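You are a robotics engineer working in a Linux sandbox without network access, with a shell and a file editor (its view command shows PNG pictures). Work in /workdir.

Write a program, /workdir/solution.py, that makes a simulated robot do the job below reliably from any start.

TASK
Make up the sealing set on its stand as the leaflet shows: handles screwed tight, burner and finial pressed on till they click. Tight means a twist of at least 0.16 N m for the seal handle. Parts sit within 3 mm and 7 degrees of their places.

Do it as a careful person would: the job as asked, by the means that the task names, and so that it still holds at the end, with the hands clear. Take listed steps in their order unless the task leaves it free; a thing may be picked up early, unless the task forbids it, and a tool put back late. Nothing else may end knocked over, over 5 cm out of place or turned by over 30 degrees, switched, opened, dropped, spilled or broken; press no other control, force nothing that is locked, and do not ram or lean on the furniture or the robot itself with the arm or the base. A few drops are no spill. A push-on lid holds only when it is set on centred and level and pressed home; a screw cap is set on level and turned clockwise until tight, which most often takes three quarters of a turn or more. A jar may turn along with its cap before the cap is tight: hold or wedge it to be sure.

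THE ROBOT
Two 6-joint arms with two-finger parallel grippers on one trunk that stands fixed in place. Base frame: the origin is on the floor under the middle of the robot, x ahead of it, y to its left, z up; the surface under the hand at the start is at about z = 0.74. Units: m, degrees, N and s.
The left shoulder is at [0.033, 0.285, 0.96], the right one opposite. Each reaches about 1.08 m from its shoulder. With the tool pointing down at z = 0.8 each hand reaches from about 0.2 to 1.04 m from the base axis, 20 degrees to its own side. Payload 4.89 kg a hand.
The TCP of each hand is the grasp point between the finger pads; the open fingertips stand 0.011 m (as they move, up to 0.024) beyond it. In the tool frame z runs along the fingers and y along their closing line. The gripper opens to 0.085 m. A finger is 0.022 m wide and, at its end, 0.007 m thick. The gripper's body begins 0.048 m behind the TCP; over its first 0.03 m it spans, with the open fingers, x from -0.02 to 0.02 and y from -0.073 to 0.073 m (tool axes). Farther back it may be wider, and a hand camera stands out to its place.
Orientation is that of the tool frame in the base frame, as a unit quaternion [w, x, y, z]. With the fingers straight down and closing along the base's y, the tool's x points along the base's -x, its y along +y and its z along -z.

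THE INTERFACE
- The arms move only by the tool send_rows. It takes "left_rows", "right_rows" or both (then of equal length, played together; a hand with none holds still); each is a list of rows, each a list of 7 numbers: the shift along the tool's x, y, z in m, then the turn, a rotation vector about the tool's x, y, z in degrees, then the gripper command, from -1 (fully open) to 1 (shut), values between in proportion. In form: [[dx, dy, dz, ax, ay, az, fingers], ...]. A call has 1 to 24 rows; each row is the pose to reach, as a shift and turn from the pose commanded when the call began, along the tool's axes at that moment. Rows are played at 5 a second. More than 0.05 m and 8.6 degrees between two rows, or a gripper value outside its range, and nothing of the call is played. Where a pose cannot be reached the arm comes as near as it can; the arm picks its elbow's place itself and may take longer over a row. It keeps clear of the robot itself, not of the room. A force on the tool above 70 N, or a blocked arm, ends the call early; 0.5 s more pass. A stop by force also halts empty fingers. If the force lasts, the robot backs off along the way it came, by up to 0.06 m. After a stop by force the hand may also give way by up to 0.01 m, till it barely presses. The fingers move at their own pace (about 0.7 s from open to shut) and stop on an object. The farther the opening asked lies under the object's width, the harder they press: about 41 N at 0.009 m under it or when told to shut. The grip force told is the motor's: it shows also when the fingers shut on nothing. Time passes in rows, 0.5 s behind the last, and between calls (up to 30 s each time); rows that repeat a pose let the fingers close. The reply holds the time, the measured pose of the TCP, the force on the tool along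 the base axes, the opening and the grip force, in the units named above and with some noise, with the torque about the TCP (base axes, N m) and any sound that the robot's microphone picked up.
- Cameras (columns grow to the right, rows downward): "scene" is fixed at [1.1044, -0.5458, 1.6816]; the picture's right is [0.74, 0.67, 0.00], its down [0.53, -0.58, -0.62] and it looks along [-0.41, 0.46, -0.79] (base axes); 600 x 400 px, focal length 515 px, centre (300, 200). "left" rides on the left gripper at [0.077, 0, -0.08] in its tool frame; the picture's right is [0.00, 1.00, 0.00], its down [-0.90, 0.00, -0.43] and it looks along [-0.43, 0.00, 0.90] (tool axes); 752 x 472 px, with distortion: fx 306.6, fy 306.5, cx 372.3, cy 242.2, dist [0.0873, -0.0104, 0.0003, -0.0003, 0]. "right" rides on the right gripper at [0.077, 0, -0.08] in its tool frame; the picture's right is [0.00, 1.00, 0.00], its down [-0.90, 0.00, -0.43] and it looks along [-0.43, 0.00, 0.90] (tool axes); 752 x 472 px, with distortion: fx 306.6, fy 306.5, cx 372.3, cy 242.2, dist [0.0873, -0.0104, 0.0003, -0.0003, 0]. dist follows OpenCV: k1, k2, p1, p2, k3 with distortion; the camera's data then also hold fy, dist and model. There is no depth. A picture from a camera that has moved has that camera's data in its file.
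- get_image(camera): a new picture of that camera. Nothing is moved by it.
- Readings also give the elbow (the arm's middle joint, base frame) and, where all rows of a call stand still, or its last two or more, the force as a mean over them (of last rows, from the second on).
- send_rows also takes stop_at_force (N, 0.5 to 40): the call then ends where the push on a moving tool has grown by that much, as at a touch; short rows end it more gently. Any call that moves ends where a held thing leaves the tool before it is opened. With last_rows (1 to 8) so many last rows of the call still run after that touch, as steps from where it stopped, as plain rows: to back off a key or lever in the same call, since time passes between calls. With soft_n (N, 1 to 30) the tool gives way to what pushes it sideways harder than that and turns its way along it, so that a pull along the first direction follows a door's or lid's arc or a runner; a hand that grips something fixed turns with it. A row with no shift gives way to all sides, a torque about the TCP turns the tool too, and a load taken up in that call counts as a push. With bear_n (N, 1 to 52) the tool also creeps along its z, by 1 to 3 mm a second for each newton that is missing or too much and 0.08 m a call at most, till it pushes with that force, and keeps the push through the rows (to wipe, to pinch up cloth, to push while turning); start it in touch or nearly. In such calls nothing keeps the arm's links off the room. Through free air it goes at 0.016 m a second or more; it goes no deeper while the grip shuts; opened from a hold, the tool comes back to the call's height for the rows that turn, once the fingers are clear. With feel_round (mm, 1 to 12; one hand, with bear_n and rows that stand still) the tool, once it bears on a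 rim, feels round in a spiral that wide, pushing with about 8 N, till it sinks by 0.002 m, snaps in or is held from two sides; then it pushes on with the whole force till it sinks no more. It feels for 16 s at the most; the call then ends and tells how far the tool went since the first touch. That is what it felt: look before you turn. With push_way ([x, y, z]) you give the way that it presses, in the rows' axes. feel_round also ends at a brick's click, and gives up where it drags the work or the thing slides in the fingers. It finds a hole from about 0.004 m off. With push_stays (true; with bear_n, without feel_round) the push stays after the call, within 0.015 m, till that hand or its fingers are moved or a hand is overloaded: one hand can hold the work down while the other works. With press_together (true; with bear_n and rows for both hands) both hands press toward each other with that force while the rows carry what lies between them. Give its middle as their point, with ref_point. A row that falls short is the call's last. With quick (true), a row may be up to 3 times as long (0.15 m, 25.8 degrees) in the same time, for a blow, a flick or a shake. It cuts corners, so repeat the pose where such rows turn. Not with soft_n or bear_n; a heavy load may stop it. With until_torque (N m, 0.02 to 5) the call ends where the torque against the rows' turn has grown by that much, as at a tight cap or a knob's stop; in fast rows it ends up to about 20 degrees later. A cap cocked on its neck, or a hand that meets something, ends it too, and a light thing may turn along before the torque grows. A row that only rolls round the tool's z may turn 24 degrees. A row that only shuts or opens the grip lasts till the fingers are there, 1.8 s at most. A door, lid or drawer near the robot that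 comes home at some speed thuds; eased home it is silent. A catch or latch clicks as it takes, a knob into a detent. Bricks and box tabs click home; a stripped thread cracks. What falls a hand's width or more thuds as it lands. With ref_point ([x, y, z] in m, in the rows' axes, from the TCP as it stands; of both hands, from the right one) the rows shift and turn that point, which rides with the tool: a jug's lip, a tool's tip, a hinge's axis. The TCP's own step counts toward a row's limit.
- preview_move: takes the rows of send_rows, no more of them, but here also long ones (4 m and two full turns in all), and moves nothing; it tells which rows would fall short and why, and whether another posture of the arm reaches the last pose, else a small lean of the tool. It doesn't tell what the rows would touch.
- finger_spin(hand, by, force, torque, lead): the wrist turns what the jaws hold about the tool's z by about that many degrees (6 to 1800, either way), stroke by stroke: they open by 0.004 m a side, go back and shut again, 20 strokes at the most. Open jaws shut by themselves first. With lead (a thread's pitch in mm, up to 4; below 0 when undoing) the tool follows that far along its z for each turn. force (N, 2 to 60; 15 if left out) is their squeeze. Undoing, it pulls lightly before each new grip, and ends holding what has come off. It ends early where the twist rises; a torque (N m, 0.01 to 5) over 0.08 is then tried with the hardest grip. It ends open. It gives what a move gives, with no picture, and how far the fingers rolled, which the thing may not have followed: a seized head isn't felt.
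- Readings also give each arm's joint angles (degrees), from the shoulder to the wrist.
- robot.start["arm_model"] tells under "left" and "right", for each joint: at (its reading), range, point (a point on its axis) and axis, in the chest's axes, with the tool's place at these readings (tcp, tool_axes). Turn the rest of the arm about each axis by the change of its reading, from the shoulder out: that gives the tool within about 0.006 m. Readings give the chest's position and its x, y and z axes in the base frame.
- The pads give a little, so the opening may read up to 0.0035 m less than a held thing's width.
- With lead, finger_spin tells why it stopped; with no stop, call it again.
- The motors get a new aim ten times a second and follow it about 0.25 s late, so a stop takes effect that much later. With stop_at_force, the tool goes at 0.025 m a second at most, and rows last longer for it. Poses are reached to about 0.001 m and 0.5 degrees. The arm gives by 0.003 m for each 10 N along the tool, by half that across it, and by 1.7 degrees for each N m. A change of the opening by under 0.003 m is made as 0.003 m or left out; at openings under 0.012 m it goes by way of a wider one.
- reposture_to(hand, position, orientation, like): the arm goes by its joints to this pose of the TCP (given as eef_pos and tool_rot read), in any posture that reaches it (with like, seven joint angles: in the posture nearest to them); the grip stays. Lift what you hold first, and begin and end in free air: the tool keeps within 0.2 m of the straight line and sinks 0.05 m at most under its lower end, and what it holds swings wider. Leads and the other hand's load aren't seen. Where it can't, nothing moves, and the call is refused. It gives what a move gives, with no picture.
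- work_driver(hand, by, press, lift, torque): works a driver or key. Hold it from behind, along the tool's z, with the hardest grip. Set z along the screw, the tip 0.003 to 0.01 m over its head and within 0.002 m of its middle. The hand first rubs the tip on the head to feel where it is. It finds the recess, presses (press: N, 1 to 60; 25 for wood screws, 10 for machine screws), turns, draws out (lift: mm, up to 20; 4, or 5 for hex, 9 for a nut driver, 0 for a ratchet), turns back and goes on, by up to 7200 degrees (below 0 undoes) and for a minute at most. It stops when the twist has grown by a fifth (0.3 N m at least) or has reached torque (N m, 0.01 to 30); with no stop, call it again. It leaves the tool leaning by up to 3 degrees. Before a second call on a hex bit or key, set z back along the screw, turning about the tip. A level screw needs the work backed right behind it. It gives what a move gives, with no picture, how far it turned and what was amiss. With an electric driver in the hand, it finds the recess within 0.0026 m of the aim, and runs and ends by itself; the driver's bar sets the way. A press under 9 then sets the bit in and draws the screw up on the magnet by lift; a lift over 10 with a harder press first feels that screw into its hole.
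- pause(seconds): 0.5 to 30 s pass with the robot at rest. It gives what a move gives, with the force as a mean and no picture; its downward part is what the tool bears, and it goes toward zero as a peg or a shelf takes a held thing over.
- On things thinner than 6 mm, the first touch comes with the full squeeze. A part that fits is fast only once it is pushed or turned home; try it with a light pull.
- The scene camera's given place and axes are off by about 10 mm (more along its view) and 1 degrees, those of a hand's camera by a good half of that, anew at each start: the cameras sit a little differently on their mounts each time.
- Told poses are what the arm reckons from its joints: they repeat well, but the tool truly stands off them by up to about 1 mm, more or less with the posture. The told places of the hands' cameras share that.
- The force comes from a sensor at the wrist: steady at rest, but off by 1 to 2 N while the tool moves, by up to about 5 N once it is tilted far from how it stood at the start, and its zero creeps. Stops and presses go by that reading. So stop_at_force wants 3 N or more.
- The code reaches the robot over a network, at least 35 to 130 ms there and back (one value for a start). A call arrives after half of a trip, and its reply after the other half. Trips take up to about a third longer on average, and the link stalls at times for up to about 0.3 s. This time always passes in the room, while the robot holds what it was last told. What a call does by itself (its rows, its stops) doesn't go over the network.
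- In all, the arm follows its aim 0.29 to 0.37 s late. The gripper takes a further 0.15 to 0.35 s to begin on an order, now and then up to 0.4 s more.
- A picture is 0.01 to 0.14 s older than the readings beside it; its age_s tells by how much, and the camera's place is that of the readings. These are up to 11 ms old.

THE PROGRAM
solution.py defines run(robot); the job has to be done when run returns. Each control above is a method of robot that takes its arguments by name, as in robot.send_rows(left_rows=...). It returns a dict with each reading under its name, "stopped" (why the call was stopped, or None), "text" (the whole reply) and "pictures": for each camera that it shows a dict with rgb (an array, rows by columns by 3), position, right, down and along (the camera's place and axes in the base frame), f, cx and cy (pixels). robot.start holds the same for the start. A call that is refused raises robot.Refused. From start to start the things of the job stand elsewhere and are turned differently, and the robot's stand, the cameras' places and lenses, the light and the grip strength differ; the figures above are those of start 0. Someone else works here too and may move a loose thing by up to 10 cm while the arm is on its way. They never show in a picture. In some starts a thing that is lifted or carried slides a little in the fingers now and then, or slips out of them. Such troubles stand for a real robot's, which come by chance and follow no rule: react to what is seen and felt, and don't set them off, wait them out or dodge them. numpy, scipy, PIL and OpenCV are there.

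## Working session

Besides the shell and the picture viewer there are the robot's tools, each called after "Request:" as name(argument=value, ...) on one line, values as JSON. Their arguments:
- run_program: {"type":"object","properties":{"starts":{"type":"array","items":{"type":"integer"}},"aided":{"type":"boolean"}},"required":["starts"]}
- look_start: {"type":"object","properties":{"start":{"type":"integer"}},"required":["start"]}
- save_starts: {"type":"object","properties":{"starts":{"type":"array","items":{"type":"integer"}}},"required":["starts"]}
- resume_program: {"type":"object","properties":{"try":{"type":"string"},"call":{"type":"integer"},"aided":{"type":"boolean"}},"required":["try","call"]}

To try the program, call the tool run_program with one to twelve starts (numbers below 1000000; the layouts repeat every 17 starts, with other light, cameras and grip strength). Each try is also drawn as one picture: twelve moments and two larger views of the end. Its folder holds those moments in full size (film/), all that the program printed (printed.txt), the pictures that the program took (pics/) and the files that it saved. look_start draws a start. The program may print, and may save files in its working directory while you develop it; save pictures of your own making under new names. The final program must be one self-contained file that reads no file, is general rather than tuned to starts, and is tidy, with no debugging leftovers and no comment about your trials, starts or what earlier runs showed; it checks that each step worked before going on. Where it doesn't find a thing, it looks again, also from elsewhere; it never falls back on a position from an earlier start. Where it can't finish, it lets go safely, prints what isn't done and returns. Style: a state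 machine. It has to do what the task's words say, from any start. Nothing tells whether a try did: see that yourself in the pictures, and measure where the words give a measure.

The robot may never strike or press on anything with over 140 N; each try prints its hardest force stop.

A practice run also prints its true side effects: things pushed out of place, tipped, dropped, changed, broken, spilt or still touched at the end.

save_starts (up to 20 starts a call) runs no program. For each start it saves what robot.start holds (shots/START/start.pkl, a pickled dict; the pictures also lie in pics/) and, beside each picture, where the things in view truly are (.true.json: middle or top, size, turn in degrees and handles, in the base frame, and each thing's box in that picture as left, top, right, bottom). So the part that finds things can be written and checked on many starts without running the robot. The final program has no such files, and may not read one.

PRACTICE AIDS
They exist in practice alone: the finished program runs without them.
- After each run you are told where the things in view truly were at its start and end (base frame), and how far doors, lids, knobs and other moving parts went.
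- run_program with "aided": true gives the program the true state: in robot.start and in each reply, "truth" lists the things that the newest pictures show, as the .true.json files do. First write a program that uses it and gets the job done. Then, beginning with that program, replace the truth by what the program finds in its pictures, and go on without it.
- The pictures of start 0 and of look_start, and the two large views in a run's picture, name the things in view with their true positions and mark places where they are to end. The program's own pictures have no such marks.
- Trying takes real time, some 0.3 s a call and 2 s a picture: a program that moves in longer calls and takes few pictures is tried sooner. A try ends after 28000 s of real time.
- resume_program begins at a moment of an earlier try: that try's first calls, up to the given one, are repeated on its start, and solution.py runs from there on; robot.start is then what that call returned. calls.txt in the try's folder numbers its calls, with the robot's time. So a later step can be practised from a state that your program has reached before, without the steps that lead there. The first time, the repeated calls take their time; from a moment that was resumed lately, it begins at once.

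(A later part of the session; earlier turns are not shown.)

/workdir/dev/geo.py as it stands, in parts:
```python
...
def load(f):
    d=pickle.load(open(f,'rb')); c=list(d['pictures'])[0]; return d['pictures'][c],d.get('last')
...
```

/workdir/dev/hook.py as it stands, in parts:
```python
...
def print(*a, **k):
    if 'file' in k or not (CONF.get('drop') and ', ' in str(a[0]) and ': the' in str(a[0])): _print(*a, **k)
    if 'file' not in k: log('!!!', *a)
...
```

Request:
run_program(starts=[542266,890858,488148,69898,565960,664425,80785,467724,351429,669043,688563,42380])

```text
start 542266: the program ran to its end; ended at 907 s after 448 calls; force stops 0; side effects: none; picture: runs/031_start542266/film.png
truly, at the start (base frame, m): sealing stand middle [0.759, -0.035, 0.777], turned -167.0 degrees; seal die middle [0.786, -0.354, 0.769], turned 94.0 degrees; seal ferrule middle [0.72, -0.352, 0.751], turned 88.0 degrees; seal die middle [0.788, -0.294, 0.769], turned 83.0 degrees; seal ferrule middle [0.706, -0.282, 0.751], turned -107.0 degrees; seal die middle [0.79, -0.234, 0.769], turned 91.0 degrees; seal ferrule middle [0.744, -0.245, 0.751], turned -104.0 degrees; spirit lamp middle [0.685, 0.187, 0.769], turned 176.0 degrees; lamp snuffer middle [0.711, 0.305, 0.758], turned 85.0 degrees; ribbon spool middle [0.798, 0.304, 0.753], turned -4.0 degrees; ribbon spool middle [0.778, 0.176, 0.753], turned 85.0 degrees; wax baton middle [0.64, 0.312, 0.79], turned 85.0 degrees; wax baton middle [0.633, 0.229, 0.79], turned 85.0 degrees; wax baton middle [0.629, 0.187, 0.79], turned 85.0 degrees; wax baton middle [0.637, 0.271, 0.79], turned 85.0 degrees; seal handle middle [0.652, -0.349, 0.779], turned 88.0 degrees
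truly, at the end (base frame, m): sealing stand middle [0.759, -0.035, 0.777], turned -167.0 degrees; seal die middle [0.744, -0.085, 0.778], turned 100.0 degrees; seal ferrule middle [0.744, -0.085, 0.786], turned 51.0 degrees; seal die middle [0.804, -0.071, 0.778], turned 101.0 degrees; seal ferrule middle [0.865, -0.057, 0.786], turned -104.0 degrees; seal die middle [0.865, -0.057, 0.778], turned 100.0 degrees; seal ferrule middle [0.805, -0.071, 0.786], turned -101.0 degrees; spirit lamp middle [0.678, -0.099, 0.778], turned 159.0 degrees; lamp snuffer middle [0.678, -0.099, 0.821], turned 49.0 degrees; ribbon spool middle [0.664, -0.014, 0.776], turned -111.0 degrees; ribbon spool middle [0.664, -0.014, 0.793], turned 53.0 degrees; wax baton middle [0.844, 0.036, 0.799], turned 13.0 degrees; wax baton middle [0.804, 0.027, 0.799], turned -166.0 degrees; wax baton middle [0.763, 0.017, 0.799], turned 103.0 degrees; wax baton middle [0.722, 0.008, 0.799], turned 104.0 degrees; seal handle middle [0.804, -0.071, 0.826], turned -104.0 degrees
ferrule 3, GRASP: the right arm did not get there, stopped in row 5 (right hand): the held thing left the tool
ferrule 3, GRASP: the right arm did not get there, stopped in row 5 (right hand): the held thing left the tool
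The sealing set is made up.

start 890858: the program ran to its end; ended at 962 s after 449 calls; force stops 0; side effects: none; picture: runs/031_start890858/film.png
truly, at the start (base frame, m): sealing stand middle [0.735, 0.039, 0.777], turned 90.0 degrees; seal die middle [0.82, -0.279, 0.769], turned 97.0 degrees; seal ferrule middle [0.754, -0.281, 0.751], turned 91.0 degrees; seal die middle [0.818, -0.219, 0.769], turned 86.0 degrees; seal ferrule middle [0.745, -0.194, 0.751], turned -91.0 degrees; seal die middle [0.817, -0.159, 0.769], turned 94.0 degrees; seal ferrule middle [0.767, -0.146, 0.751], turned -170.0 degrees; spirit lamp middle [0.719, 0.255, 0.769], turned 91.0 degrees; lamp snuffer middle [0.716, 0.375, 0.758], turned 91.0 degrees; ribbon spool middle [0.795, 0.324, 0.753], turned 91.0 degrees; ribbon spool middle [0.797, 0.255, 0.753], turned 91.0 degrees; wax baton middle [0.645, 0.375, 0.79], turned 91.0 degrees; wax baton middle [0.647, 0.291, 0.79], turned 91.0 degrees; wax baton middle [0.648, 0.249, 0.79], turned 91.0 degrees; wax baton middle [0.646, 0.333, 0.79], turned 91.0 degrees; seal handle middle [0.686, -0.283, 0.779], turned 91.0 degrees
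truly, at the end (base frame, m): sealing stand middle [0.735, 0.039, 0.777], turned 90.0 degrees; seal die middle [0.69, 0.003, 0.778], turned 87.0 degrees; seal ferrule middle [0.689, -0.059, 0.786], turned 103.0 degrees; seal die middle [0.69, 0.065, 0.778], turned 87.0 degrees; seal ferrule middle [0.689, 0.003, 0.786], turned -128.0 degrees; seal die middle [0.69, -0.059, 0.778], turned 87.0 degrees; seal ferrule middle [0.689, 0.064, 0.786], turned 8.0 degrees; spirit lamp middle [0.693, 0.133, 0.778], turned 47.0 degrees; lamp snuffer middle [0.693, 0.133, 0.821], turned 61.0 degrees; ribbon spool middle [0.777, 0.127, 0.776], turned 76.0 degrees; ribbon spool middle [0.777, 0.127, 0.793], turned 77.0 degrees; wax baton middle [0.785, -0.062, 0.799], turned 0.0 degrees; wax baton middle [0.785, -0.018, 0.799], turned 90.0 degrees; wax baton middle [0.785, 0.023, 0.799], turned 0.0 degrees; wax baton middle [0.785, 0.064, 0.799], turned 0.0 degrees; seal handle middle [0.69, -0.059, 0.826], turned -107.0 degrees
ferrule 3, GRASP: the fingers met something on their way
handle 3, CARRY: there is no free way for the left arm
The sealing set is made up.

start 488148: the program ran to its end; ended at 1104 s after 518 calls; force stops 0; side effects: none; picture: runs/031_start488148/film.png
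truly, at the start (base frame, m): sealing stand middle [0.695, -0.08, 0.777], turned 83.0 degrees; seal die middle [0.721, -0.41, 0.769], turned 89.0 degrees; seal ferrule middle [0.655, -0.402, 0.751], turned 83.0 degrees; seal die middle [0.728, -0.351, 0.769], turned 78.0 degrees; seal ferrule middle [0.689, -0.316, 0.751], turned -21.0 degrees; seal die middle [0.735, -0.291, 0.769], turned 86.0 degrees; seal ferrule middle [0.791, -0.237, 0.746], turned 87.0 degrees; spirit lamp middle [0.685, 0.126, 0.769], turned 172.0 degrees; lamp snuffer middle [0.714, 0.258, 0.758], turned 82.0 degrees; ribbon spool middle [0.784, 0.195, 0.753], turned 82.0 degrees; ribbon spool middle [0.796, 0.255, 0.753], turned 91.0 degrees; wax baton middle [0.644, 0.269, 0.79], turned 82.0 degrees; wax baton middle [0.632, 0.186, 0.79], turned 82.0 degrees; wax baton middle [0.626, 0.144, 0.79], turned 82.0 degrees; wax baton middle [0.638, 0.227, 0.79], turned 82.0 degrees; seal handle middle [0.588, -0.394, 0.779], turned 83.0 degrees
truly, at the end (base frame, m): sealing stand middle [0.695, -0.08, 0.777], turned 83.0 degrees; seal die middle [0.653, -0.048, 0.778], turned 80.0 degrees; seal ferrule middle [0.646, -0.11, 0.786], turned 118.0 degrees; seal die middle [0.646, -0.11, 0.778], turned 80.0 degrees; seal ferrule middle [0.638, -0.171, 0.786], turned -18.0 degrees; seal die middle [0.638, -0.172, 0.778], turned 80.0 degrees; seal ferrule middle [0.654, -0.048, 0.786], turned 19.0 degrees; spirit lamp middle [0.664, 0.018, 0.778], turned 138.0 degrees; lamp snuffer middle [0.664, 0.018, 0.821], turned 58.0 degrees; ribbon spool middle [0.748, 0.002, 0.776], turned 36.0 degrees; ribbon spool middle [0.748, 0.002, 0.793], turned 9.0 degrees; wax baton middle [0.733, -0.185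, 0.799], turned -7.0 degrees; wax baton middle [0.738, -0.144, 0.799], turned 83.0 degrees; wax baton middle [0.743, -0.102, 0.799], turned -7.0 degrees; wax baton middle [0.747, -0.06, 0.799], turned -7.0 degrees; seal handle middle [0.638, -0.172, 0.826], turned -95.0 degrees
die 3, CARRY: the right arm did not get there, stopped in row 17 (right hand): the held thing left the tool
handle 3, CARRY: the right arm did not get there, stopped in row 9 (right hand): the held thing left the tool
burner, APPROACH: a blue baton nearby is not where it was
The sealing set is made up.

start 69898: the program ran to its end; ended at 1158 s after 519 calls; force stops 0; side effects: none; picture: runs/031_start69898/film.png
truly, at the start (base frame, m): sealing stand middle [0.741, -0.044, 0.777], turned 24.0 degrees; seal die middle [0.753, -0.356, 0.769], turned 96.0 degrees; seal ferrule middle [0.687, -0.356, 0.751], turned 90.0 degrees; seal die middle [0.753, -0.296, 0.769], turned 85.0 degrees; seal ferrule middle [0.687, -0.296, 0.751], turned 90.0 degrees; seal die middle [0.753, -0.236, 0.769], turned 93.0 degrees; seal ferrule middle [0.687, -0.236, 0.751], turned 90.0 degrees; spirit lamp middle [0.666, 0.181, 0.769], turned 90.0 degrees; lamp snuffer middle [0.666, 0.301, 0.758], turned 90.0 degrees; ribbon spool middle [0.744, 0.248, 0.753], turned 90.0 degrees; ribbon spool middle [0.747, 0.364, 0.748], turned 24.0 degrees; wax baton middle [0.595, 0.302, 0.79], turned 90.0 degrees; wax baton middle [0.595, 0.218, 0.79], turned 90.0 degrees; wax baton middle [0.595, 0.176, 0.79], turned 90.0 degrees; wax baton middle [0.595, 0.26, 0.79], turned 90.0 degrees; seal handle middle [0.619, -0.356, 0.779], turned 90.0 degrees
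truly, at the end (base frame, m): sealing stand middle [0.741, -0.044, 0.777], turned 24.0 degrees; seal die middle [0.747, 0.008, 0.778], turned 111.0 degrees; seal die middle [0.69, -0.018, 0.778], turned 111.0 degrees; seal ferrule middle [0.747, 0.007, 0.786], turned 128.0 degrees; seal die middle [0.634, -0.043, 0.778], turned 112.0 degrees; spirit lamp middle [0.81, 0.034, 0.778], turned 85.0 degrees; lamp snuffer middle [0.81, 0.035, 0.821], turned 69.0 degrees; ribbon spool middle [0.839, -0.047, 0.776], turned 69.0 degrees; ribbon spool middle [0.839, -0.047, 0.793], turned 93.0 degrees; wax baton middle [0.71, -0.114, 0.799], turned 24.0 degrees; wax baton middle [0.671, -0.131, 0.799], turned 24.0 degrees; wax baton middle [0.747, -0.097, 0.799], turned 114.0 degrees; wax baton middle [0.786, -0.08, 0.799], turned 114.0 degrees; seal handle middle [0.634, -0.043, 0.826], turned -86.0 degrees; seal handle middle [0.69, -0.018, 0.826], turned -7.0 degrees; seal handle middle [0.747, 0.008, 0.826], turned 62.0 degrees
handle 3, APPROACH: the part is not where it was
handle 3, APPROACH: the part is not where it was
handle 3, APPROACH: the part is not where it was
The sealing set is made up.

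start 565960: the program ran to its end; ended at 853 s after 428 calls; force stops 0; side effects: none; picture: runs/031_start565960/film.png
truly, at the start (base frame, m): sealing stand middle [0.741, -0.071, 0.777], turned 93.0 degrees; seal die middle [0.819, -0.393, 0.769], turned 100.0 degrees; seal ferrule middle [0.753, -0.397, 0.751], turned 94.0 degrees; seal die middle [0.815, -0.333, 0.769], turned 89.0 degrees; seal ferrule middle [0.749, -0.337, 0.751], turned 94.0 degrees; seal die middle [0.767, -0.291, 0.769], turned 176.0 degrees; seal ferrule middle [0.725, -0.292, 0.751], turned 144.0 degrees; spirit lamp middle [0.684, 0.129, 0.769], turned 95.0 degrees; lamp snuffer middle [0.675, 0.248, 0.758], turned 95.0 degrees; ribbon spool middle [0.774, 0.352, 0.748], turned -15.0 degrees; ribbon spool middle [0.762, 0.133, 0.753], turned 95.0 degrees; wax baton middle [0.604, 0.244, 0.79], turned 95.0 degrees; wax baton middle [0.61, 0.16, 0.79], turned 95.0 degrees; wax baton middle [0.614, 0.118, 0.79], turned 95.0 degrees; wax baton middle [0.607, 0.202, 0.79], turned 95.0 degrees; seal handle middle [0.685, -0.402, 0.779], turned 94.0 degrees
truly, at the end (base frame, m): sealing stand middle [0.741, -0.071, 0.777], turned 93.0 degrees; seal die middle [0.695, -0.048, 0.778], turned 91.0 degrees; seal ferrule middle [0.695, -0.048, 0.786], turned 129.0 degrees; seal die middle [0.701, -0.171, 0.778], turned 90.0 degrees; seal ferrule middle [0.698, -0.11, 0.786], turned 110.0 degrees; seal die middle [0.698, -0.109, 0.778], turned -179.0 degrees; seal ferrule middle [0.702, -0.171, 0.786], turned 141.0 degrees; spirit lamp middle [0.694, 0.021, 0.778], turned 112.0 degrees; lamp snuffer middle [0.693, 0.021, 0.821], turned 83.0 degrees; ribbon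 spool middle [0.779, 0.019, 0.776], turned -42.0 degrees; ribbon spool middle [0.779, 0.019, 0.793], turned 68.0 degrees; wax baton middle [0.796, -0.169, 0.799], turned 3.0 degrees; wax baton middle [0.794, -0.127, 0.799], turned 93.0 degrees; wax baton middle [0.792, -0.084, 0.799], turned -177.0 degrees; wax baton middle [0.789, -0.043, 0.799], turned -176.0 degrees; seal handle middle [0.698, -0.109, 0.826], turned -84.0 degrees
The sealing set is made up.

start 664425: the program ran to its end; ended at 863 s after 433 calls; force stops 0; side effects: none; picture: runs/031_start664425/film.png
truly, at the start (base frame, m): sealing stand middle [0.746, -0.068, 0.777], turned 90.0 degrees; seal die middle [0.813, -0.393, 0.769], turned 96.0 degrees; seal ferrule middle [0.747, -0.393, 0.751], turned 90.0 degrees; seal die middle [0.813, -0.333, 0.769], turned 85.0 degrees; seal ferrule middle [0.747, -0.333, 0.751], turned 90.0 degrees; seal die middle [0.751, -0.28, 0.769], turned -171.0 degrees; seal ferrule middle [0.634, -0.222, 0.746], turned -7.0 degrees; spirit lamp middle [0.723, 0.144, 0.769], turned 90.0 degrees; lamp snuffer middle [0.723, 0.264, 0.758], turned 90.0 degrees; ribbon spool middle [0.801, 0.211, 0.753], turned 90.0 degrees; ribbon spool middle [0.88, 0.27, 0.748], turned -39.0 degrees; wax baton middle [0.652, 0.265, 0.79], turned 90.0 degrees; wax baton middle [0.652, 0.181, 0.79], turned 90.0 degrees; wax baton middle [0.652, 0.139, 0.79], turned 90.0 degrees; wax baton middle [0.652, 0.223, 0.79], turned 90.0 degrees; seal handle middle [0.68, -0.393, 0.779], turned 90.0 degrees
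truly, at the end (base frame, m): sealing stand middle [0.746, -0.068, 0.777], turned 90.0 degrees; seal die middle [0.701, -0.042, 0.778], turned 88.0 degrees; seal ferrule middle [0.701, -0.104, 0.786], turned 124.0 degrees; seal die middle [0.702, -0.166, 0.778], turned 88.0 degrees; seal ferrule middle [0.701, -0.166, 0.786], turned 103.0 degrees; seal die middle [0.701, -0.104, 0.778], turned 178.0 degrees; seal ferrule middle [0.701, -0.043, 0.786], turned 33.0 degrees; spirit lamp middle [0.703, 0.025, 0.778], turned 105.0 degrees; lamp snuffer middle [0.703, 0.025, 0.821], turned 76.0 degrees; ribbon spool middle [0.788, 0.02, 0.776], turned 76.0 degrees; ribbon spool middle [0.788, 0.02, 0.793], turned -53.0 degrees; wax baton middle [0.797, -0.126, 0.799], turned -90.0 degrees; wax baton middle [0.796, -0.168, 0.799], turned 0.0 degrees; wax baton middle [0.796, -0.083, 0.799], turned -180.0 degrees; wax baton middle [0.796, -0.042, 0.799], turned 179.0 degrees; seal handle middle [0.701, -0.042, 0.826], turned -75.0 degrees
burner, APPROACH: a blue baton nearby is not where it was
baton 2 (red), APPROACH: there is less room for the fingers than there seemed to be
The sealing set is made up.

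start 80785: the program ran to its end; ended at 974 s after 452 calls; force stops 0; side effects: none; picture: runs/031_start80785/film.png
truly, at the start (base frame, m): sealing stand middle [0.677, -0.092, 0.777], turned 0.0 degrees; seal die middle [0.744, -0.428, 0.769], turned 97.0 degrees; seal ferrule middle [0.678, -0.429, 0.751], turned 91.0 degrees; seal die middle [0.743, -0.368, 0.769], turned 86.0 degrees; seal ferrule middle [0.677, -0.369, 0.751], turned 91.0 degrees; seal die middle [0.742, -0.308, 0.769], turned 94.0 degrees; seal ferrule middle [0.676, -0.309, 0.751], turned 91.0 degrees; spirit lamp middle [0.663, 0.102, 0.769], turned 93.0 degrees; lamp snuffer middle [0.642, 0.227, 0.758], turned 91.0 degrees; ribbon spool middle [0.721, 0.176, 0.753], turned 91.0 degrees; ribbon spool middle [0.734, 0.303, 0.748], turned 25.0 degrees; wax baton middle [0.571, 0.227, 0.79], turned 91.0 degrees; wax baton middle [0.573, 0.143, 0.79], turned 91.0 degrees; wax baton middle [0.574, 0.101, 0.79], turned 91.0 degrees; wax baton middle [0.572, 0.185, 0.79], turned 91.0 degrees; seal handle middle [0.61, -0.431, 0.779], turned 91.0 degrees
truly, at the end (base frame, m): sealing stand middle [0.677, -0.092, 0.777], turned 0.0 degrees; seal die middle [0.703, -0.047, 0.778], turned 88.0 degrees; seal ferrule middle [0.579, -0.048, 0.786], turned 140.0 degrees; seal die middle [0.579, -0.048, 0.778], turned 88.0 degrees; seal ferrule middle [0.702, -0.047, 0.786], turned 127.0 degrees; seal die middle [0.641, -0.048, 0.778], turned 88.0 degrees; seal ferrule middle [0.641, -0.048, 0.786], turned 104.0 degrees; spirit lamp middle [0.772, -0.049, 0.778], turned 124.0 degrees; lamp snuffer middle [0.771, -0.049, 0.821], turned 62.0 degrees; ribbon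 spool middle [0.765, -0.135, 0.776], turned 82.0 degrees; ribbon spool middle [0.765, -0.134, 0.793], turned -98.0 degrees; wax baton middle [0.578, -0.143, 0.799], turned 0.0 degrees; wax baton middle [0.619, -0.143, 0.799], turned 0.0 degrees; wax baton middle [0.661, -0.143, 0.799], turned 90.0 degrees; wax baton middle [0.704, -0.142, 0.799], turned 91.0 degrees; seal handle middle [0.579, -0.048, 0.826], turned -70.0 degrees
lamp, APPROACH: a red baton nearby is not where it was
The sealing set is made up.

start 467724: the program ran to its end; ended at 981 s after 468 calls; force stops 0; side effects: none; picture: runs/031_start467724/film.png
truly, at the start (base frame, m): sealing stand middle [0.75, -0.046, 0.777], turned 75.0 degrees; seal die middle [0.722, -0.369, 0.769], turned 82.0 degrees; seal ferrule middle [0.658, -0.353, 0.751], turned 76.0 degrees; seal die middle [0.736, -0.311, 0.769], turned 71.0 degrees; seal ferrule middle [0.672, -0.27, 0.751], turned -7.0 degrees; seal die middle [0.759, -0.267, 0.769], turned 36.0 degrees; seal ferrule middle [0.704, -0.223, 0.751], turned 144.0 degrees; spirit lamp middle [0.763, 0.158, 0.769], turned 77.0 degrees; lamp snuffer middle [0.79, 0.275, 0.758], turned 77.0 degrees; ribbon spool middle [0.845, 0.262, 0.753], turned -21.0 degrees; ribbon spool middle [0.839, 0.138, 0.753], turned 77.0 degrees; wax baton middle [0.721, 0.291, 0.79], turned 77.0 degrees; wax baton middle [0.702, 0.21, 0.79], turned 77.0 degrees; wax baton middle [0.693, 0.169, 0.79], turned 77.0 degrees; wax baton middle [0.711, 0.25, 0.79], turned 77.0 degrees; seal handle middle [0.592, -0.337, 0.779], turned 76.0 degrees
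truly, at the end (base frame, m): sealing stand middle [0.75, -0.046, 0.777], turned 75.0 degrees; seal die middle [0.681, -0.128, 0.778], turned 72.0 degrees; seal ferrule middle [0.697, -0.068, 0.786], turned 126.0 degrees; seal die middle [0.714, -0.009, 0.778], turned 72.0 degrees; seal ferrule middle [0.681, -0.128, 0.786], turned 5.0 degrees; seal die middle [0.697, -0.068, 0.778], turned -18.0 degrees; seal ferrule middle [0.714, -0.009, 0.786], turned 80.0 degrees; spirit lamp middle [0.735, 0.056, 0.778], turned 32.0 degrees; lamp snuffer middle [0.735, 0.056, 0.821], turned 62.0 degrees; ribbon spool middle [0.815, 0.028, 0.776], turned -21.0 degrees; ribbon spool middle [0.814, 0.028, 0.793], turned 77.0 degrees; wax baton middle [0.783, -0.115, 0.799], turned -106.0 degrees; wax baton middle [0.772, -0.156, 0.799], turned -15.0 degrees; wax baton middle [0.794, -0.074, 0.799], turned -16.0 degrees; wax baton middle [0.806, -0.034, 0.799], turned -15.0 degrees; seal handle middle [0.697, -0.068, 0.826], turned -111.0 degrees
ferrule 2, CARRY: the right arm did not get there, stopped in row 5 (right hand): the held thing left the tool
handle 3, CARRY: the right arm did not get there, stopped in row 5 (right hand): the held thing left the tool
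burner, GRASP: the fingers shut to 0 mm, not on the part
The sealing set is made up.

start 351429: the program ran to its end; ended at 1106 s after 525 calls; force stops 0; side effects: none; picture: runs/031_start351429/film.png
truly, at the start (base frame, m): sealing stand middle [0.807, -0.044, 0.777], turned -163.0 degrees; seal die middle [0.898, -0.337, 0.769], turned 107.0 degrees; seal ferrule middle [0.833, -0.35, 0.751], turned 101.0 degrees; seal die middle [0.886, -0.278, 0.769], turned 96.0 degrees; seal ferrule middle [0.821, -0.291, 0.751], turned 101.0 degrees; seal die middle [0.886, -0.211, 0.769], turned 105.0 degrees; seal ferrule middle [0.785, -0.225, 0.751], turned -158.0 degrees; spirit lamp middle [0.709, 0.173, 0.769], turned 101.0 degrees; lamp snuffer middle [0.686, 0.291, 0.758], turned 101.0 degrees; ribbon spool middle [0.811, 0.418, 0.748], turned -10.0 degrees; ribbon spool middle [0.786, 0.186, 0.753], turned 101.0 degrees; wax baton middle [0.616, 0.279, 0.79], turned 101.0 degrees; wax baton middle [0.632, 0.196, 0.79], turned 101.0 degrees; wax baton middle [0.64, 0.155, 0.79], turned 101.0 degrees; wax baton middle [0.624, 0.237, 0.79], turned 101.0 degrees; seal handle middle [0.766, -0.363, 0.779], turned 101.0 degrees
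truly, at the end (base frame, m): sealing stand middle [0.807, -0.044, 0.777], turned -163.0 degrees; seal die middle [0.796, -0.094, 0.778], turned 105.0 degrees; seal ferrule middle [0.856, -0.076, 0.786], turned 115.0 degrees; seal die middle [0.914, -0.058, 0.778], turned 105.0 degrees; seal ferrule middle [0.914, -0.058, 0.786], turned 108.0 degrees; seal die middle [0.855, -0.076, 0.778], turned 104.0 degrees; seal ferrule middle [0.796, -0.094, 0.786], turned -159.0 degrees; spirit lamp middle [0.731, -0.113, 0.778], turned 44.0 degrees; lamp snuffer middle [0.731, -0.113, 0.821], turned 73.0 degrees; ribbon spool middle [0.711, -0.029, 0.776], turned -50.0 degrees; ribbon spool middle [0.711, -0.029, 0.793], turned 74.0 degrees; wax baton middle [0.887, 0.033, 0.799], turned -163.0 degrees; wax baton middle [0.848, 0.021, 0.799], turned -163.0 degrees; wax baton middle [0.808, 0.009, 0.799], turned 107.0 degrees; wax baton middle [0.768, -0.004, 0.799], turned 107.0 degrees; seal handle middle [0.855, -0.076, 0.826], turned -86.0 degrees
lamp, APPROACH: a green baton nearby is not where it was
The sealing set is made up.

start 669043: the program ran to its end; ended at 900 s after 445 calls; force stops 0; side effects: none; picture: runs/031_start669043/film.png
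truly, at the start (base frame, m): sealing stand middle [0.771, 0.259, 0.777], turned 20.0 degrees; seal die middle [0.858, -0.056, 0.769], turned 111.0 degrees; seal ferrule middle [0.794, -0.073, 0.751], turned 105.0 degrees; seal die middle [0.843, 0.002, 0.769], turned 100.0 degrees; seal ferrule middle [0.779, -0.015, 0.751], turned 105.0 degrees; seal die middle [0.828, 0.06, 0.769], turned 108.0 degrees; seal ferrule middle [0.764, 0.043, 0.751], turned 105.0 degrees; spirit lamp middle [0.637, 0.441, 0.769], turned 105.0 degrees; lamp snuffer middle [0.607, 0.557, 0.758], turned 105.0 degrees; ribbon spool middle [0.724, 0.676, 0.748], turned -126.0 degrees; ribbon spool middle [0.713, 0.459, 0.753], turned 105.0 degrees; wax baton middle [0.538, 0.54, 0.79], turned 105.0 degrees; wax baton middle [0.559, 0.459, 0.79], turned 105.0 degrees; wax baton middle [0.57, 0.418, 0.79], turned 105.0 degrees; wax baton middle [0.549, 0.5, 0.79], turned 105.0 degrees; seal handle middle [0.728, -0.09, 0.779], turned 105.0 degrees
truly, at the end (base frame, m): sealing stand middle [0.771, 0.259, 0.777], turned 20.0 degrees; seal die middle [0.78, 0.31, 0.778], turned -163.0 degrees; seal ferrule middle [0.722, 0.289, 0.786], turned 137.0 degrees; seal die middle [0.722, 0.289, 0.778], turned 107.0 degrees; seal ferrule middle [0.78, 0.31, 0.786], turned 114.0 degrees; seal die middle [0.664, 0.267, 0.778], turned 107.0 degrees; seal ferrule middle [0.664, 0.268, 0.786], turned 114.0 degrees; spirit lamp middle [0.845, 0.332, 0.778], turned 89.0 degrees; lamp snuffer middle [0.845, 0.333, 0.821], turned 80.0 degrees; ribbon spool middle [0.869, 0.249, 0.776], turned -166.0 degrees; ribbon spool middle [0.868, 0.249, 0.793], turned 80.0 degrees; wax baton middle [0.694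, 0.177, 0.799], turned 20.0 degrees; wax baton middle [0.734, 0.192, 0.799], turned 20.0 degrees; wax baton middle [0.774, 0.207, 0.799], turned 110.0 degrees; wax baton middle [0.813, 0.221, 0.799], turned 110.0 degrees; seal handle middle [0.664, 0.267, 0.826], turned -73.0 degrees
burner, CARRY: the left arm did not get there, stopped in row 5 (left hand): the held thing left the tool
baton 1 (red), CARRY: the left arm did not get there, stopped in row 18 (left hand): the held thing left the tool
The sealing set is made up.

start 688563: the program ran to its end; ended at 867 s after 421 calls; force stops 0; side effects: none; picture: runs/031_start688563/film.png
truly, at the start (base frame, m): sealing stand middle [0.745, -0.02, 0.777], turned 81.0 degrees; seal die middle [0.761, -0.351, 0.769], turned 87.0 degrees; seal ferrule middle [0.696, -0.341, 0.751], turned 81.0 degrees; seal die middle [0.626, -0.29, 0.769], turned 174.0 degrees; seal ferrule middle [0.844, -0.181, 0.746], turned -9.0 degrees; seal die middle [0.76, -0.233, 0.769], turned 179.0 degrees; seal ferrule middle [0.719, -0.199, 0.751], turned 171.0 degrees; spirit lamp middle [0.744, 0.181, 0.769], turned 83.0 degrees; lamp snuffer middle [0.758, 0.3, 0.758], turned 83.0 degrees; ribbon spool middle [0.881, 0.398, 0.748], turned -129.0 degrees; ribbon spool middle [0.821, 0.17, 0.753], turned 83.0 degrees; wax baton middle [0.687, 0.309, 0.79], turned 83.0 degrees; wax baton middle [0.678, 0.225, 0.79], turned 83.0 degrees; wax baton middle [0.673, 0.184, 0.79], turned 83.0 degrees; wax baton middle [0.682, 0.267, 0.79], turned 83.0 degrees; seal handle middle [0.629, -0.331, 0.779], turned 81.0 degrees
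truly, at the end (base frame, m): sealing stand middle [0.745, -0.02, 0.777], turned 81.0 degrees; seal die middle [0.686, -0.11, 0.778], turned 79.0 degrees; seal ferrule middle [0.686, -0.11, 0.786], turned 99.0 degrees; seal die middle [0.705, 0.013, 0.778], turned 79.0 degrees; seal ferrule middle [0.695, -0.048, 0.786], turned -5.0 degrees; seal die middle [0.695, -0.048, 0.778], turned 169.0 degrees; seal ferrule middle [0.704, 0.013, 0.786], turned 99.0 degrees; spirit lamp middle [0.717, 0.079, 0.778], turned 44.0 degrees; lamp snuffer middle [0.717, 0.079, 0.821], turned 59.0 degrees; ribbon spool middle [0.8, 0.061, 0.776], turned -168.0 degrees; ribbon spool middle [0.8, 0.061, 0.793], turned 75.0 degrees; wax baton middle [0.779, -0.126, 0.799], turned -9.0 degrees; wax baton middle [0.786, -0.085, 0.799], turned -99.0 degrees; wax baton middle [0.793, -0.043, 0.799], turned -9.0 degrees; wax baton middle [0.799, -0.002, 0.799], turned -8.0 degrees; seal handle middle [0.686, -0.11, 0.826], turned -108.0 degrees
The sealing set is made up.

start 42380: the program ran to its end; ended at 946 s after 439 calls; force stops 0; side effects: none; picture: runs/031_start42380/film.png
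truly, at the start (base frame, m): sealing stand middle [0.709, 0.092, 0.777], turned -170.0 degrees; seal die middle [0.828, -0.223, 0.769], turned 108.0 degrees; seal ferrule middle [0.764, -0.237, 0.751], turned 102.0 degrees; seal die middle [0.694, -0.043, 0.764], turned -129.0 degrees; seal ferrule middle [0.84, -0.04, 0.746], turned -11.0 degrees; seal die middle [0.789, -0.026, 0.764], turned 128.0 degrees; seal ferrule middle [0.729, -0.101, 0.751], turned -171.0 degrees; spirit lamp middle [0.65, 0.213, 0.764], turned -81.0 degrees; lamp snuffer middle [0.609, 0.402, 0.758], turned 102.0 degrees; ribbon spool middle [0.696, 0.366, 0.753], turned 102.0 degrees; ribbon spool middle [0.649, 0.512, 0.748], turned 146.0 degrees; wax baton middle [0.539, 0.389, 0.79], turned 102.0 degrees; wax baton middle [0.556, 0.306, 0.79], turned 102.0 degrees; wax baton middle [0.565, 0.265, 0.79], turned 102.0 degrees; wax baton middle [0.548, 0.348, 0.79], turned 102.0 degrees; seal handle middle [0.697, -0.251, 0.779], turned 102.0 degrees
truly, at the end (base frame, m): sealing stand middle [0.709, 0.092, 0.777], turned -170.0 degrees; seal die middle [0.692, 0.043, 0.778], turned 98.0 degrees; seal ferrule middle [0.813, 0.064, 0.786], turned 125.0 degrees; seal die middle [0.753, 0.054, 0.778], turned -82.0 degrees; seal ferrule middle [0.753, 0.054, 0.786], turned -45.0 degrees; seal die middle [0.814, 0.065, 0.778], turned -172.0 degrees; seal ferrule middle [0.691, 0.043, 0.786], turned -74.0 degrees; spirit lamp middle [0.625, 0.032, 0.778], turned -104.0 degrees; lamp snuffer middle [0.625, 0.032, 0.821], turned 67.0 degrees; ribbon spool middle [0.615, 0.118, 0.776], turned 82.0 degrees; ribbon spool middle [0.615, 0.118, 0.793], turned 111.0 degrees; wax baton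 middle [0.757, 0.151, 0.799], turned 11.0 degrees; wax baton middle [0.799, 0.158, 0.799], turned -170.0 degrees; wax baton middle [0.717, 0.144, 0.799], turned 100.0 degrees; wax baton middle [0.675, 0.137, 0.799], turned 100.0 degrees; seal handle middle [0.753, 0.054, 0.826], turned -83.0 degrees
die 1, CARRY: the left arm did not get there, stopped in row 4 (left hand): the held thing left the tool
The sealing set is made up.
```

```bash
cd /workdir; ls runs/031_start69898 runs/031_start69898/film; ls runs/031_start69898/pics | tail -8; python - <<'EOF'
import cv2,glob,numpy as np
S=[542266, 890858, 488148, 69898, 565960, 664425, 80785, 467724, 351429, 669043, 688563, 42380]
tiles=[]
for s in S:
    f=sorted(glob.glob(f'runs/031_start{s}/pics/*.png'))[-2]
    im=cv2.imread(f)[20:330,170:590].copy(); im=cv2.resize(im,None,fx=1.15,fy=1.15,interpolation=cv2.INTER_CUBIC)
    cv2.putText(im,str(s),(4,18),0,.6,(255,0,255),2); tiles.append(im)
cv2.imwrite('dev/img/end031.png',np.vstack([np.hstack(tiles[i:i+4]) for i in (0,4,8)]))
EOF
```

```text
runs/031_start69898:
calls.txt
film
film.png
pics
printed.txt
solution.py

runs/031_start69898/film:
00_0s.png
01_26s.png
02_88s.png
03_117s.png
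04_178s.png
05_247s.png
06_373s.png
07_519s.png
08_721s.png
09_843s.png
10_995s.png
11_1158s.png
563_right.json
563_right.png
565_right.json
565_right.png
567_right.json
567_right.png
569_right.json
569_right.png
```

View /workdir/dev/img/end031.png

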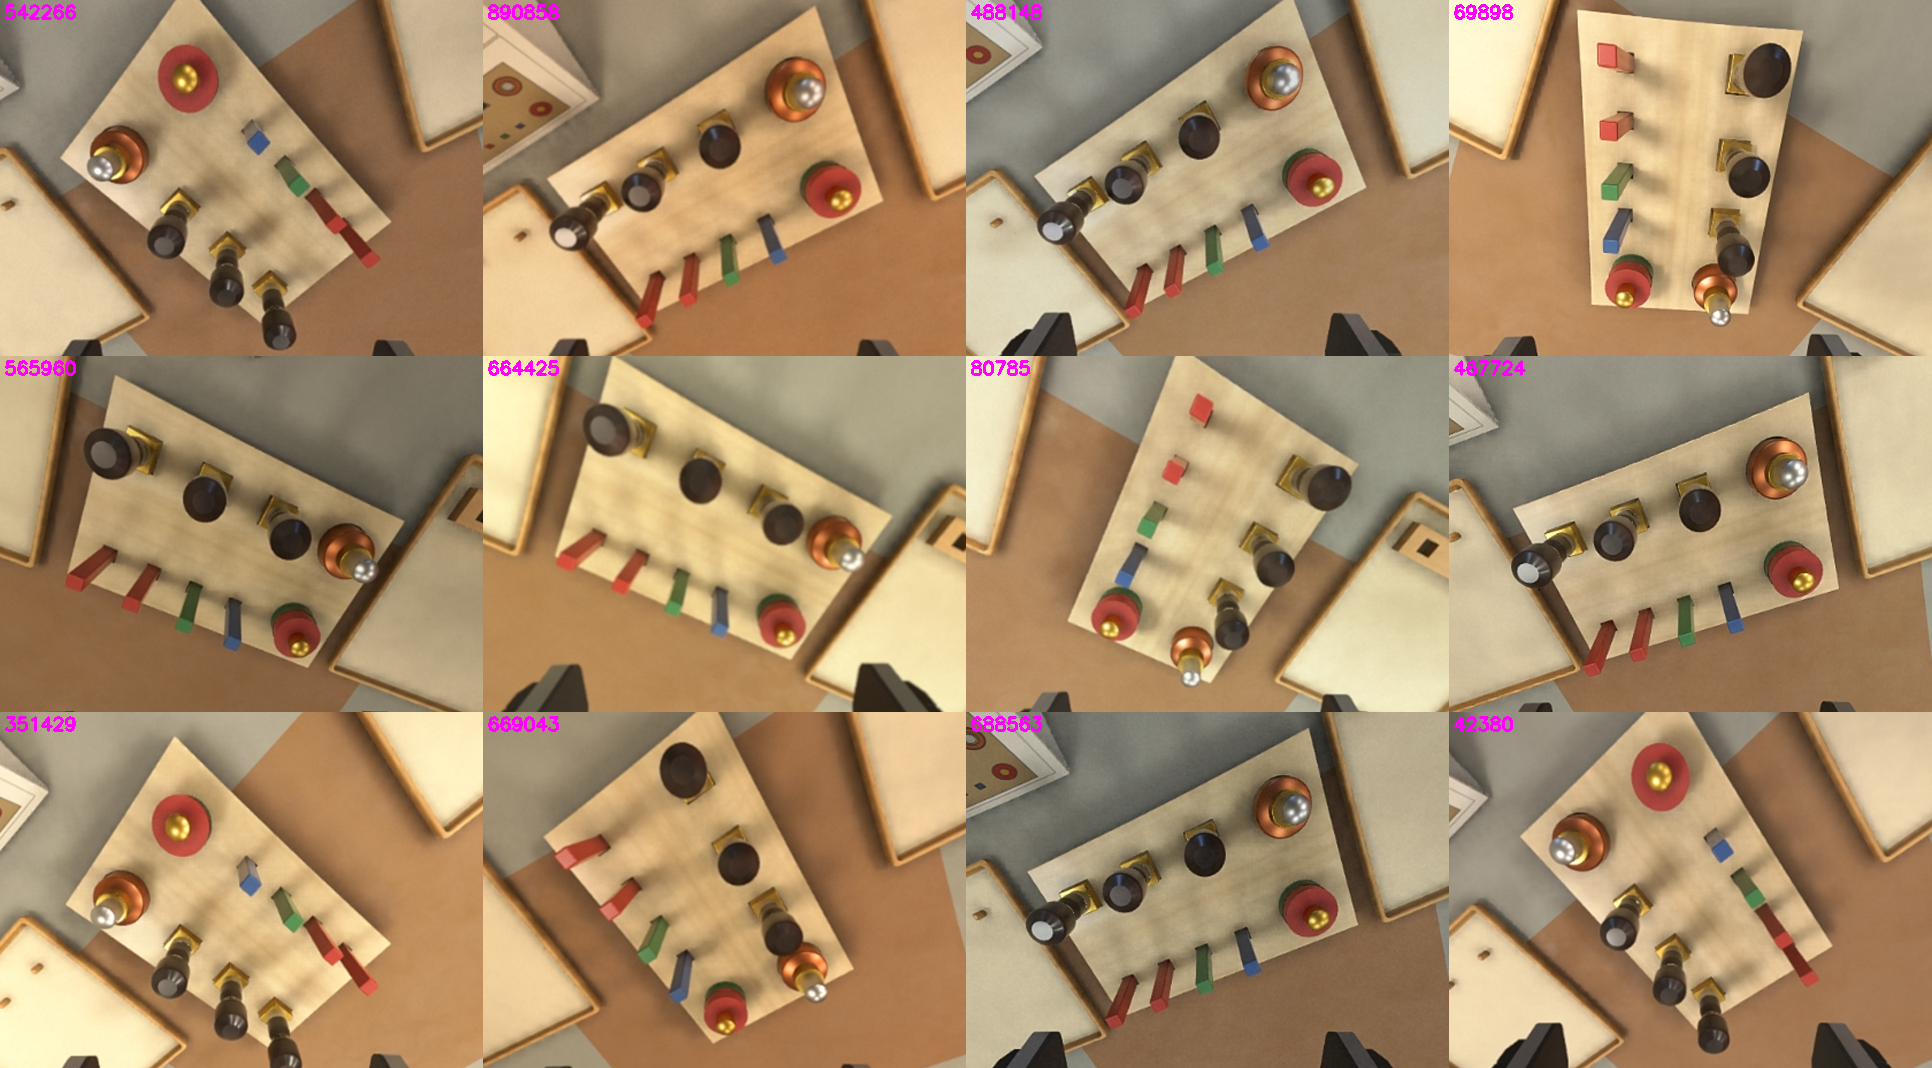

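```bash
cd /workdir && python - <<'EOF'
import numpy as np
# true end x,y in mm from the replies: stand x,y,yaw; then all listed parts
T={542266:"759 -35 -167|744 -85 744 -85 804 -71 865 -57 865 -57 805 -71 678 -99 678 -99 664 -14 664 -14 844 36 804 27 763 17 722 8 804 -71",
890858:"735 39 90|690 3 689 -59 690 65 689 3 690 -59 689 64 693 133 693 133 777 127 777 127 785 -62 785 -18 785 23 785 64 690 -59",
488148:"695 -80 83|653 -48 646 -110 646 -110 638 -171 638 -172 654 -48 664 18 664 18 748 2 748 2 733 -185 738 -144 743 -102 747 -60 638 -172",
69898:"741 -44 24|747 8 690 -18 747 7 634 -43 810 34 810 35 839 -47 839 -47 710 -114 671 -131 747 -97 786 -80 634 -43 690 -18 747 8",
565960:"741 -71 93|695 -48 695 -48 701 -171 698 -110 698 -109 702 -171 694 21 693 21 779 19 779 19 796 -169 794 -127 792 -84 789 -43 698 -109",
664425:"746 -68 90|701 -42 701 -104 702 -166 701 -166 701 -104 701 -43 703 25 703 25 788 20 788 20 797 -126 796 -168 796 -83 796 -42 701 -42",
80785:"677 -92 0|703 -47 579 -48 579 -48 702 -47 641 -48 641 -48 772 -49 771 -49 765 -135 765 -134 578 -143 619 -143 661 -143 704 -142 579 -48",
467724:"750 -46 75|681 -128 697 -68 714 -9 681 -128 697 -68 714 -9 735 56 735 56 815 28 814 28 783 -115 772 -156 794 -74 806 -34 697 -68",
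351429:"807 -44 -163|796 -94 856 -76 914 -58 914 -58 855 -76 796 -94 731 -113 731 -113 711 -29 711 -29 887 33 848 21 808 9 768 -4 855 -76",
669043:"771 259 20|780 310 722 289 722 289 780 310 664 267 664 268 845 332 845 333 869 249 868 249 694 177 734 192 774 207 813 221 664 267",
688563:"745 -20 81|686 -110 686 -110 705 13 695 -48 695 -48 704 13 717 79 717 79 800 61 800 61 779 -126 786 -85 793 -43 799 -2 686 -110",
42380:"709 92 -170|692 43 813 64 753 54 753 54 814 65 691 43 625 32 625 32 615 118 615 118 757 151 799 158 717 144 675 137 753 54"}
P=np.array([(-98,45),(-36,45),(26,45),(94,43),(88,-42),(-100,-50),(-58,-50),(-16,-50),(26,-50)])
for s,t in T.items():
    a,b=t.split('|'); x,y,w=map(float,a.split()); w=np.radians(w); R=np.array([[np.cos(w),-np.sin(w)],[np.sin(w),np.cos(w)]])
    q=(np.array(b.split(),float).reshape(-1,2)-[x,y])@R
    print(s,'worst offset mm',np.linalg.norm(q[:,None]-P,axis=2).min(1).max().round(1))
EOF
head -3 runs/031_start69898/calls.txt; grep -il -E "snap|click|thud" runs/031_start*/calls.txt | wc -l; cmp solution.py runs/031_start69898/solution.py && echo same
python - <<'EOF'
import json,glob
for s in (69898,890858):
    print(s,[(int(f.split('/')[-1][:3]),f.split('_')[-1][0],*[round(v*100) for v in json.load(open(f))['position']]) for f in sorted(glob.glob(f'/workdir/runs/031_start{s}/pics/*.json')) if (215<int(f.split('/')[-1][:3])<350 if s==69898 else 115<int(f.split('/')[-1][:3])<165)])
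EOF
```

```text
542266 worst offset mm 1.3
890858 worst offset mm 1.4
488148 worst offset mm 0.9
69898 worst offset mm 1.8
565960 worst offset mm 0.9
664425 worst offset mm 1.0
80785 worst offset mm 1.4
467724 worst offset mm 2.2
351429 worst offset mm 1.5
669043 worst offset mm 1.5
688563 worst offset mm 1.3
42380 worst offset mm 1.7
1 0.1 s get_image
2 0.1 s get_image
3 0.2 s get_image
0
same
69898 [(216, 'r', 79, -18, 93), (222, 'r', 77, 0, 98), (258, 'r', 63, -7, 98), (261, 'r', 60, -32, 92), (267, 'r', 78, -19, 88), (274, 'r', 68, -23, 84), (278, 'r', 94, -19, 104), (280, 'r', 81, -23, 104), (282, 'r', 82, -9, 104), (284, 'r', 68, -21, 84), (289, 'r', 91, -22, 104), (291, 'r', 77, -18, 104), (293, 'r', 86, -7, 104), (295, 'r', 78, -18, 92), (302, 'r', 78, -26, 89), (308, 'r', 93, -28, 104), (310, 'r', 79, -27, 104), (312, 'r', 84, -14, 104), (315, 'r', 67, -28, 84), (319, 'r', 94, -25, 104), (321, 'r', 80, -28, 104), (323, 'r', 82, -15, 104), (325, 'r', 78, -24, 94), (332, 'r', 74, -23, 84), (338, 'r', 87, -14, 104), (340, 'r', 78, -25, 104), (342, 'r', 91, -29, 104), (344, 'r', 78, -23, 93)]
890858 [(116, 'r', 73, -27, 92), (123, 'r', 62, -4, 94), (128, 'r', 62, -4, 92), (131, 'r', 69, -23, 89), (137, 'r', 83, -20, 104), (140, 'r', 70, -20, 104), (142, 'r', 74, -7, 104), (144, 'r', 79, -12, 94), (151, 'r', 65, 3, 96), (157, 'r', 66, 3, 94), (159, 'r', 61, -28, 94)]
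```

View /workdir/runs/031_start69898/film.png

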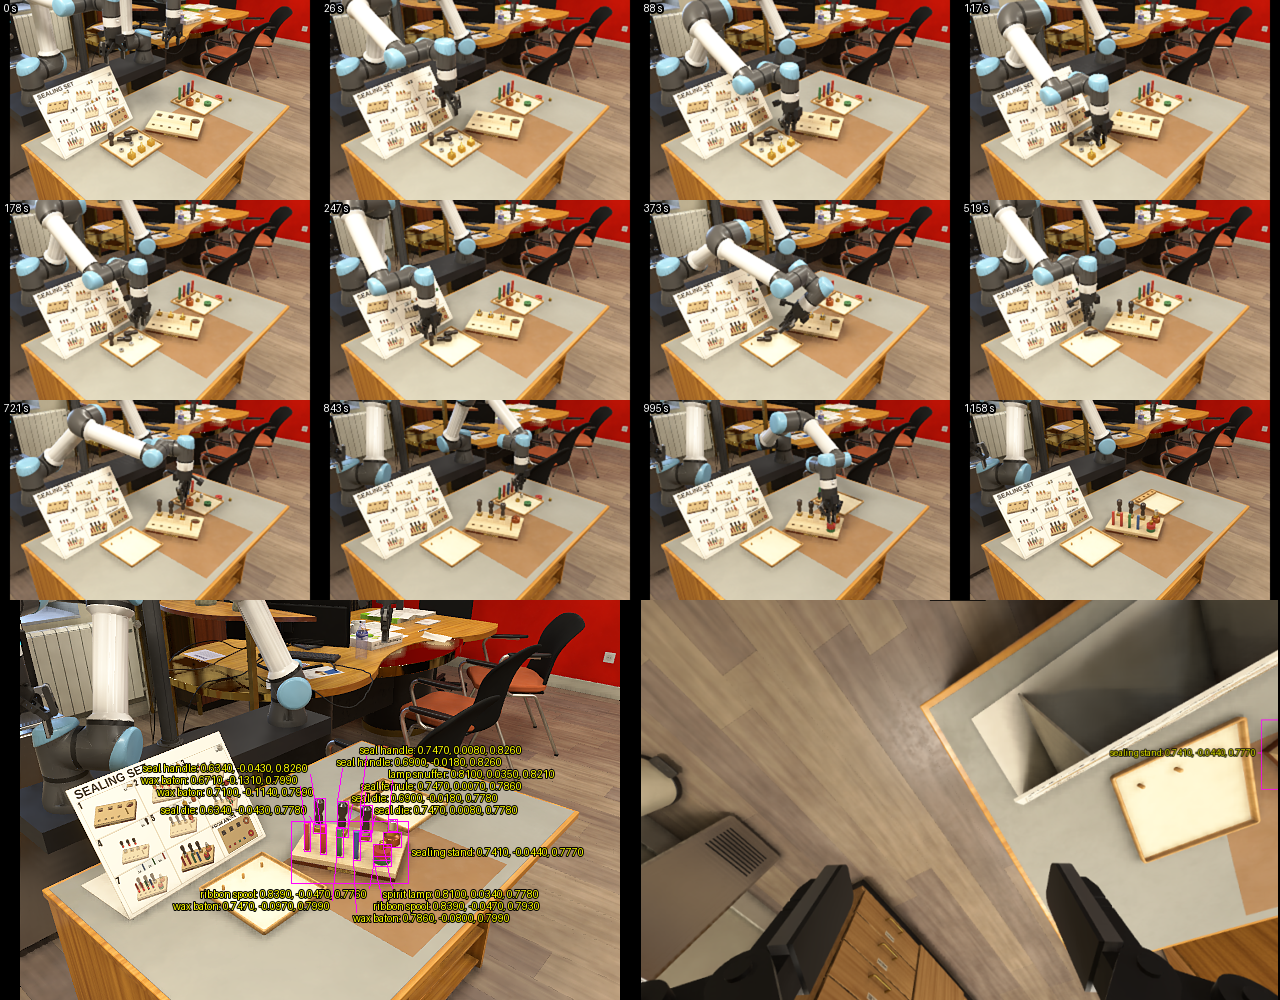

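```bash
cd /workdir && python - <<'EOF'
import cv2,glob,numpy as np
tiles=[]
for n in (261,267,274,280,284,291,295,302,310,315,321,325):
    im=cv2.imread(f'runs/031_start69898/pics/{n}_right.png')[60:440,150:610].copy(); im=cv2.resize(im,None,fx=.8,fy=.8,interpolation=cv2.INTER_AREA)
    cv2.putText(im,str(n),(4,18),0,.6,(255,0,255),2); tiles.append(im)
cv2.imwrite('dev/img/t.png',np.vstack([np.hstack(tiles[i:i+4]) for i in (0,4,8)]))
EOF
```

```text
(no output)
```

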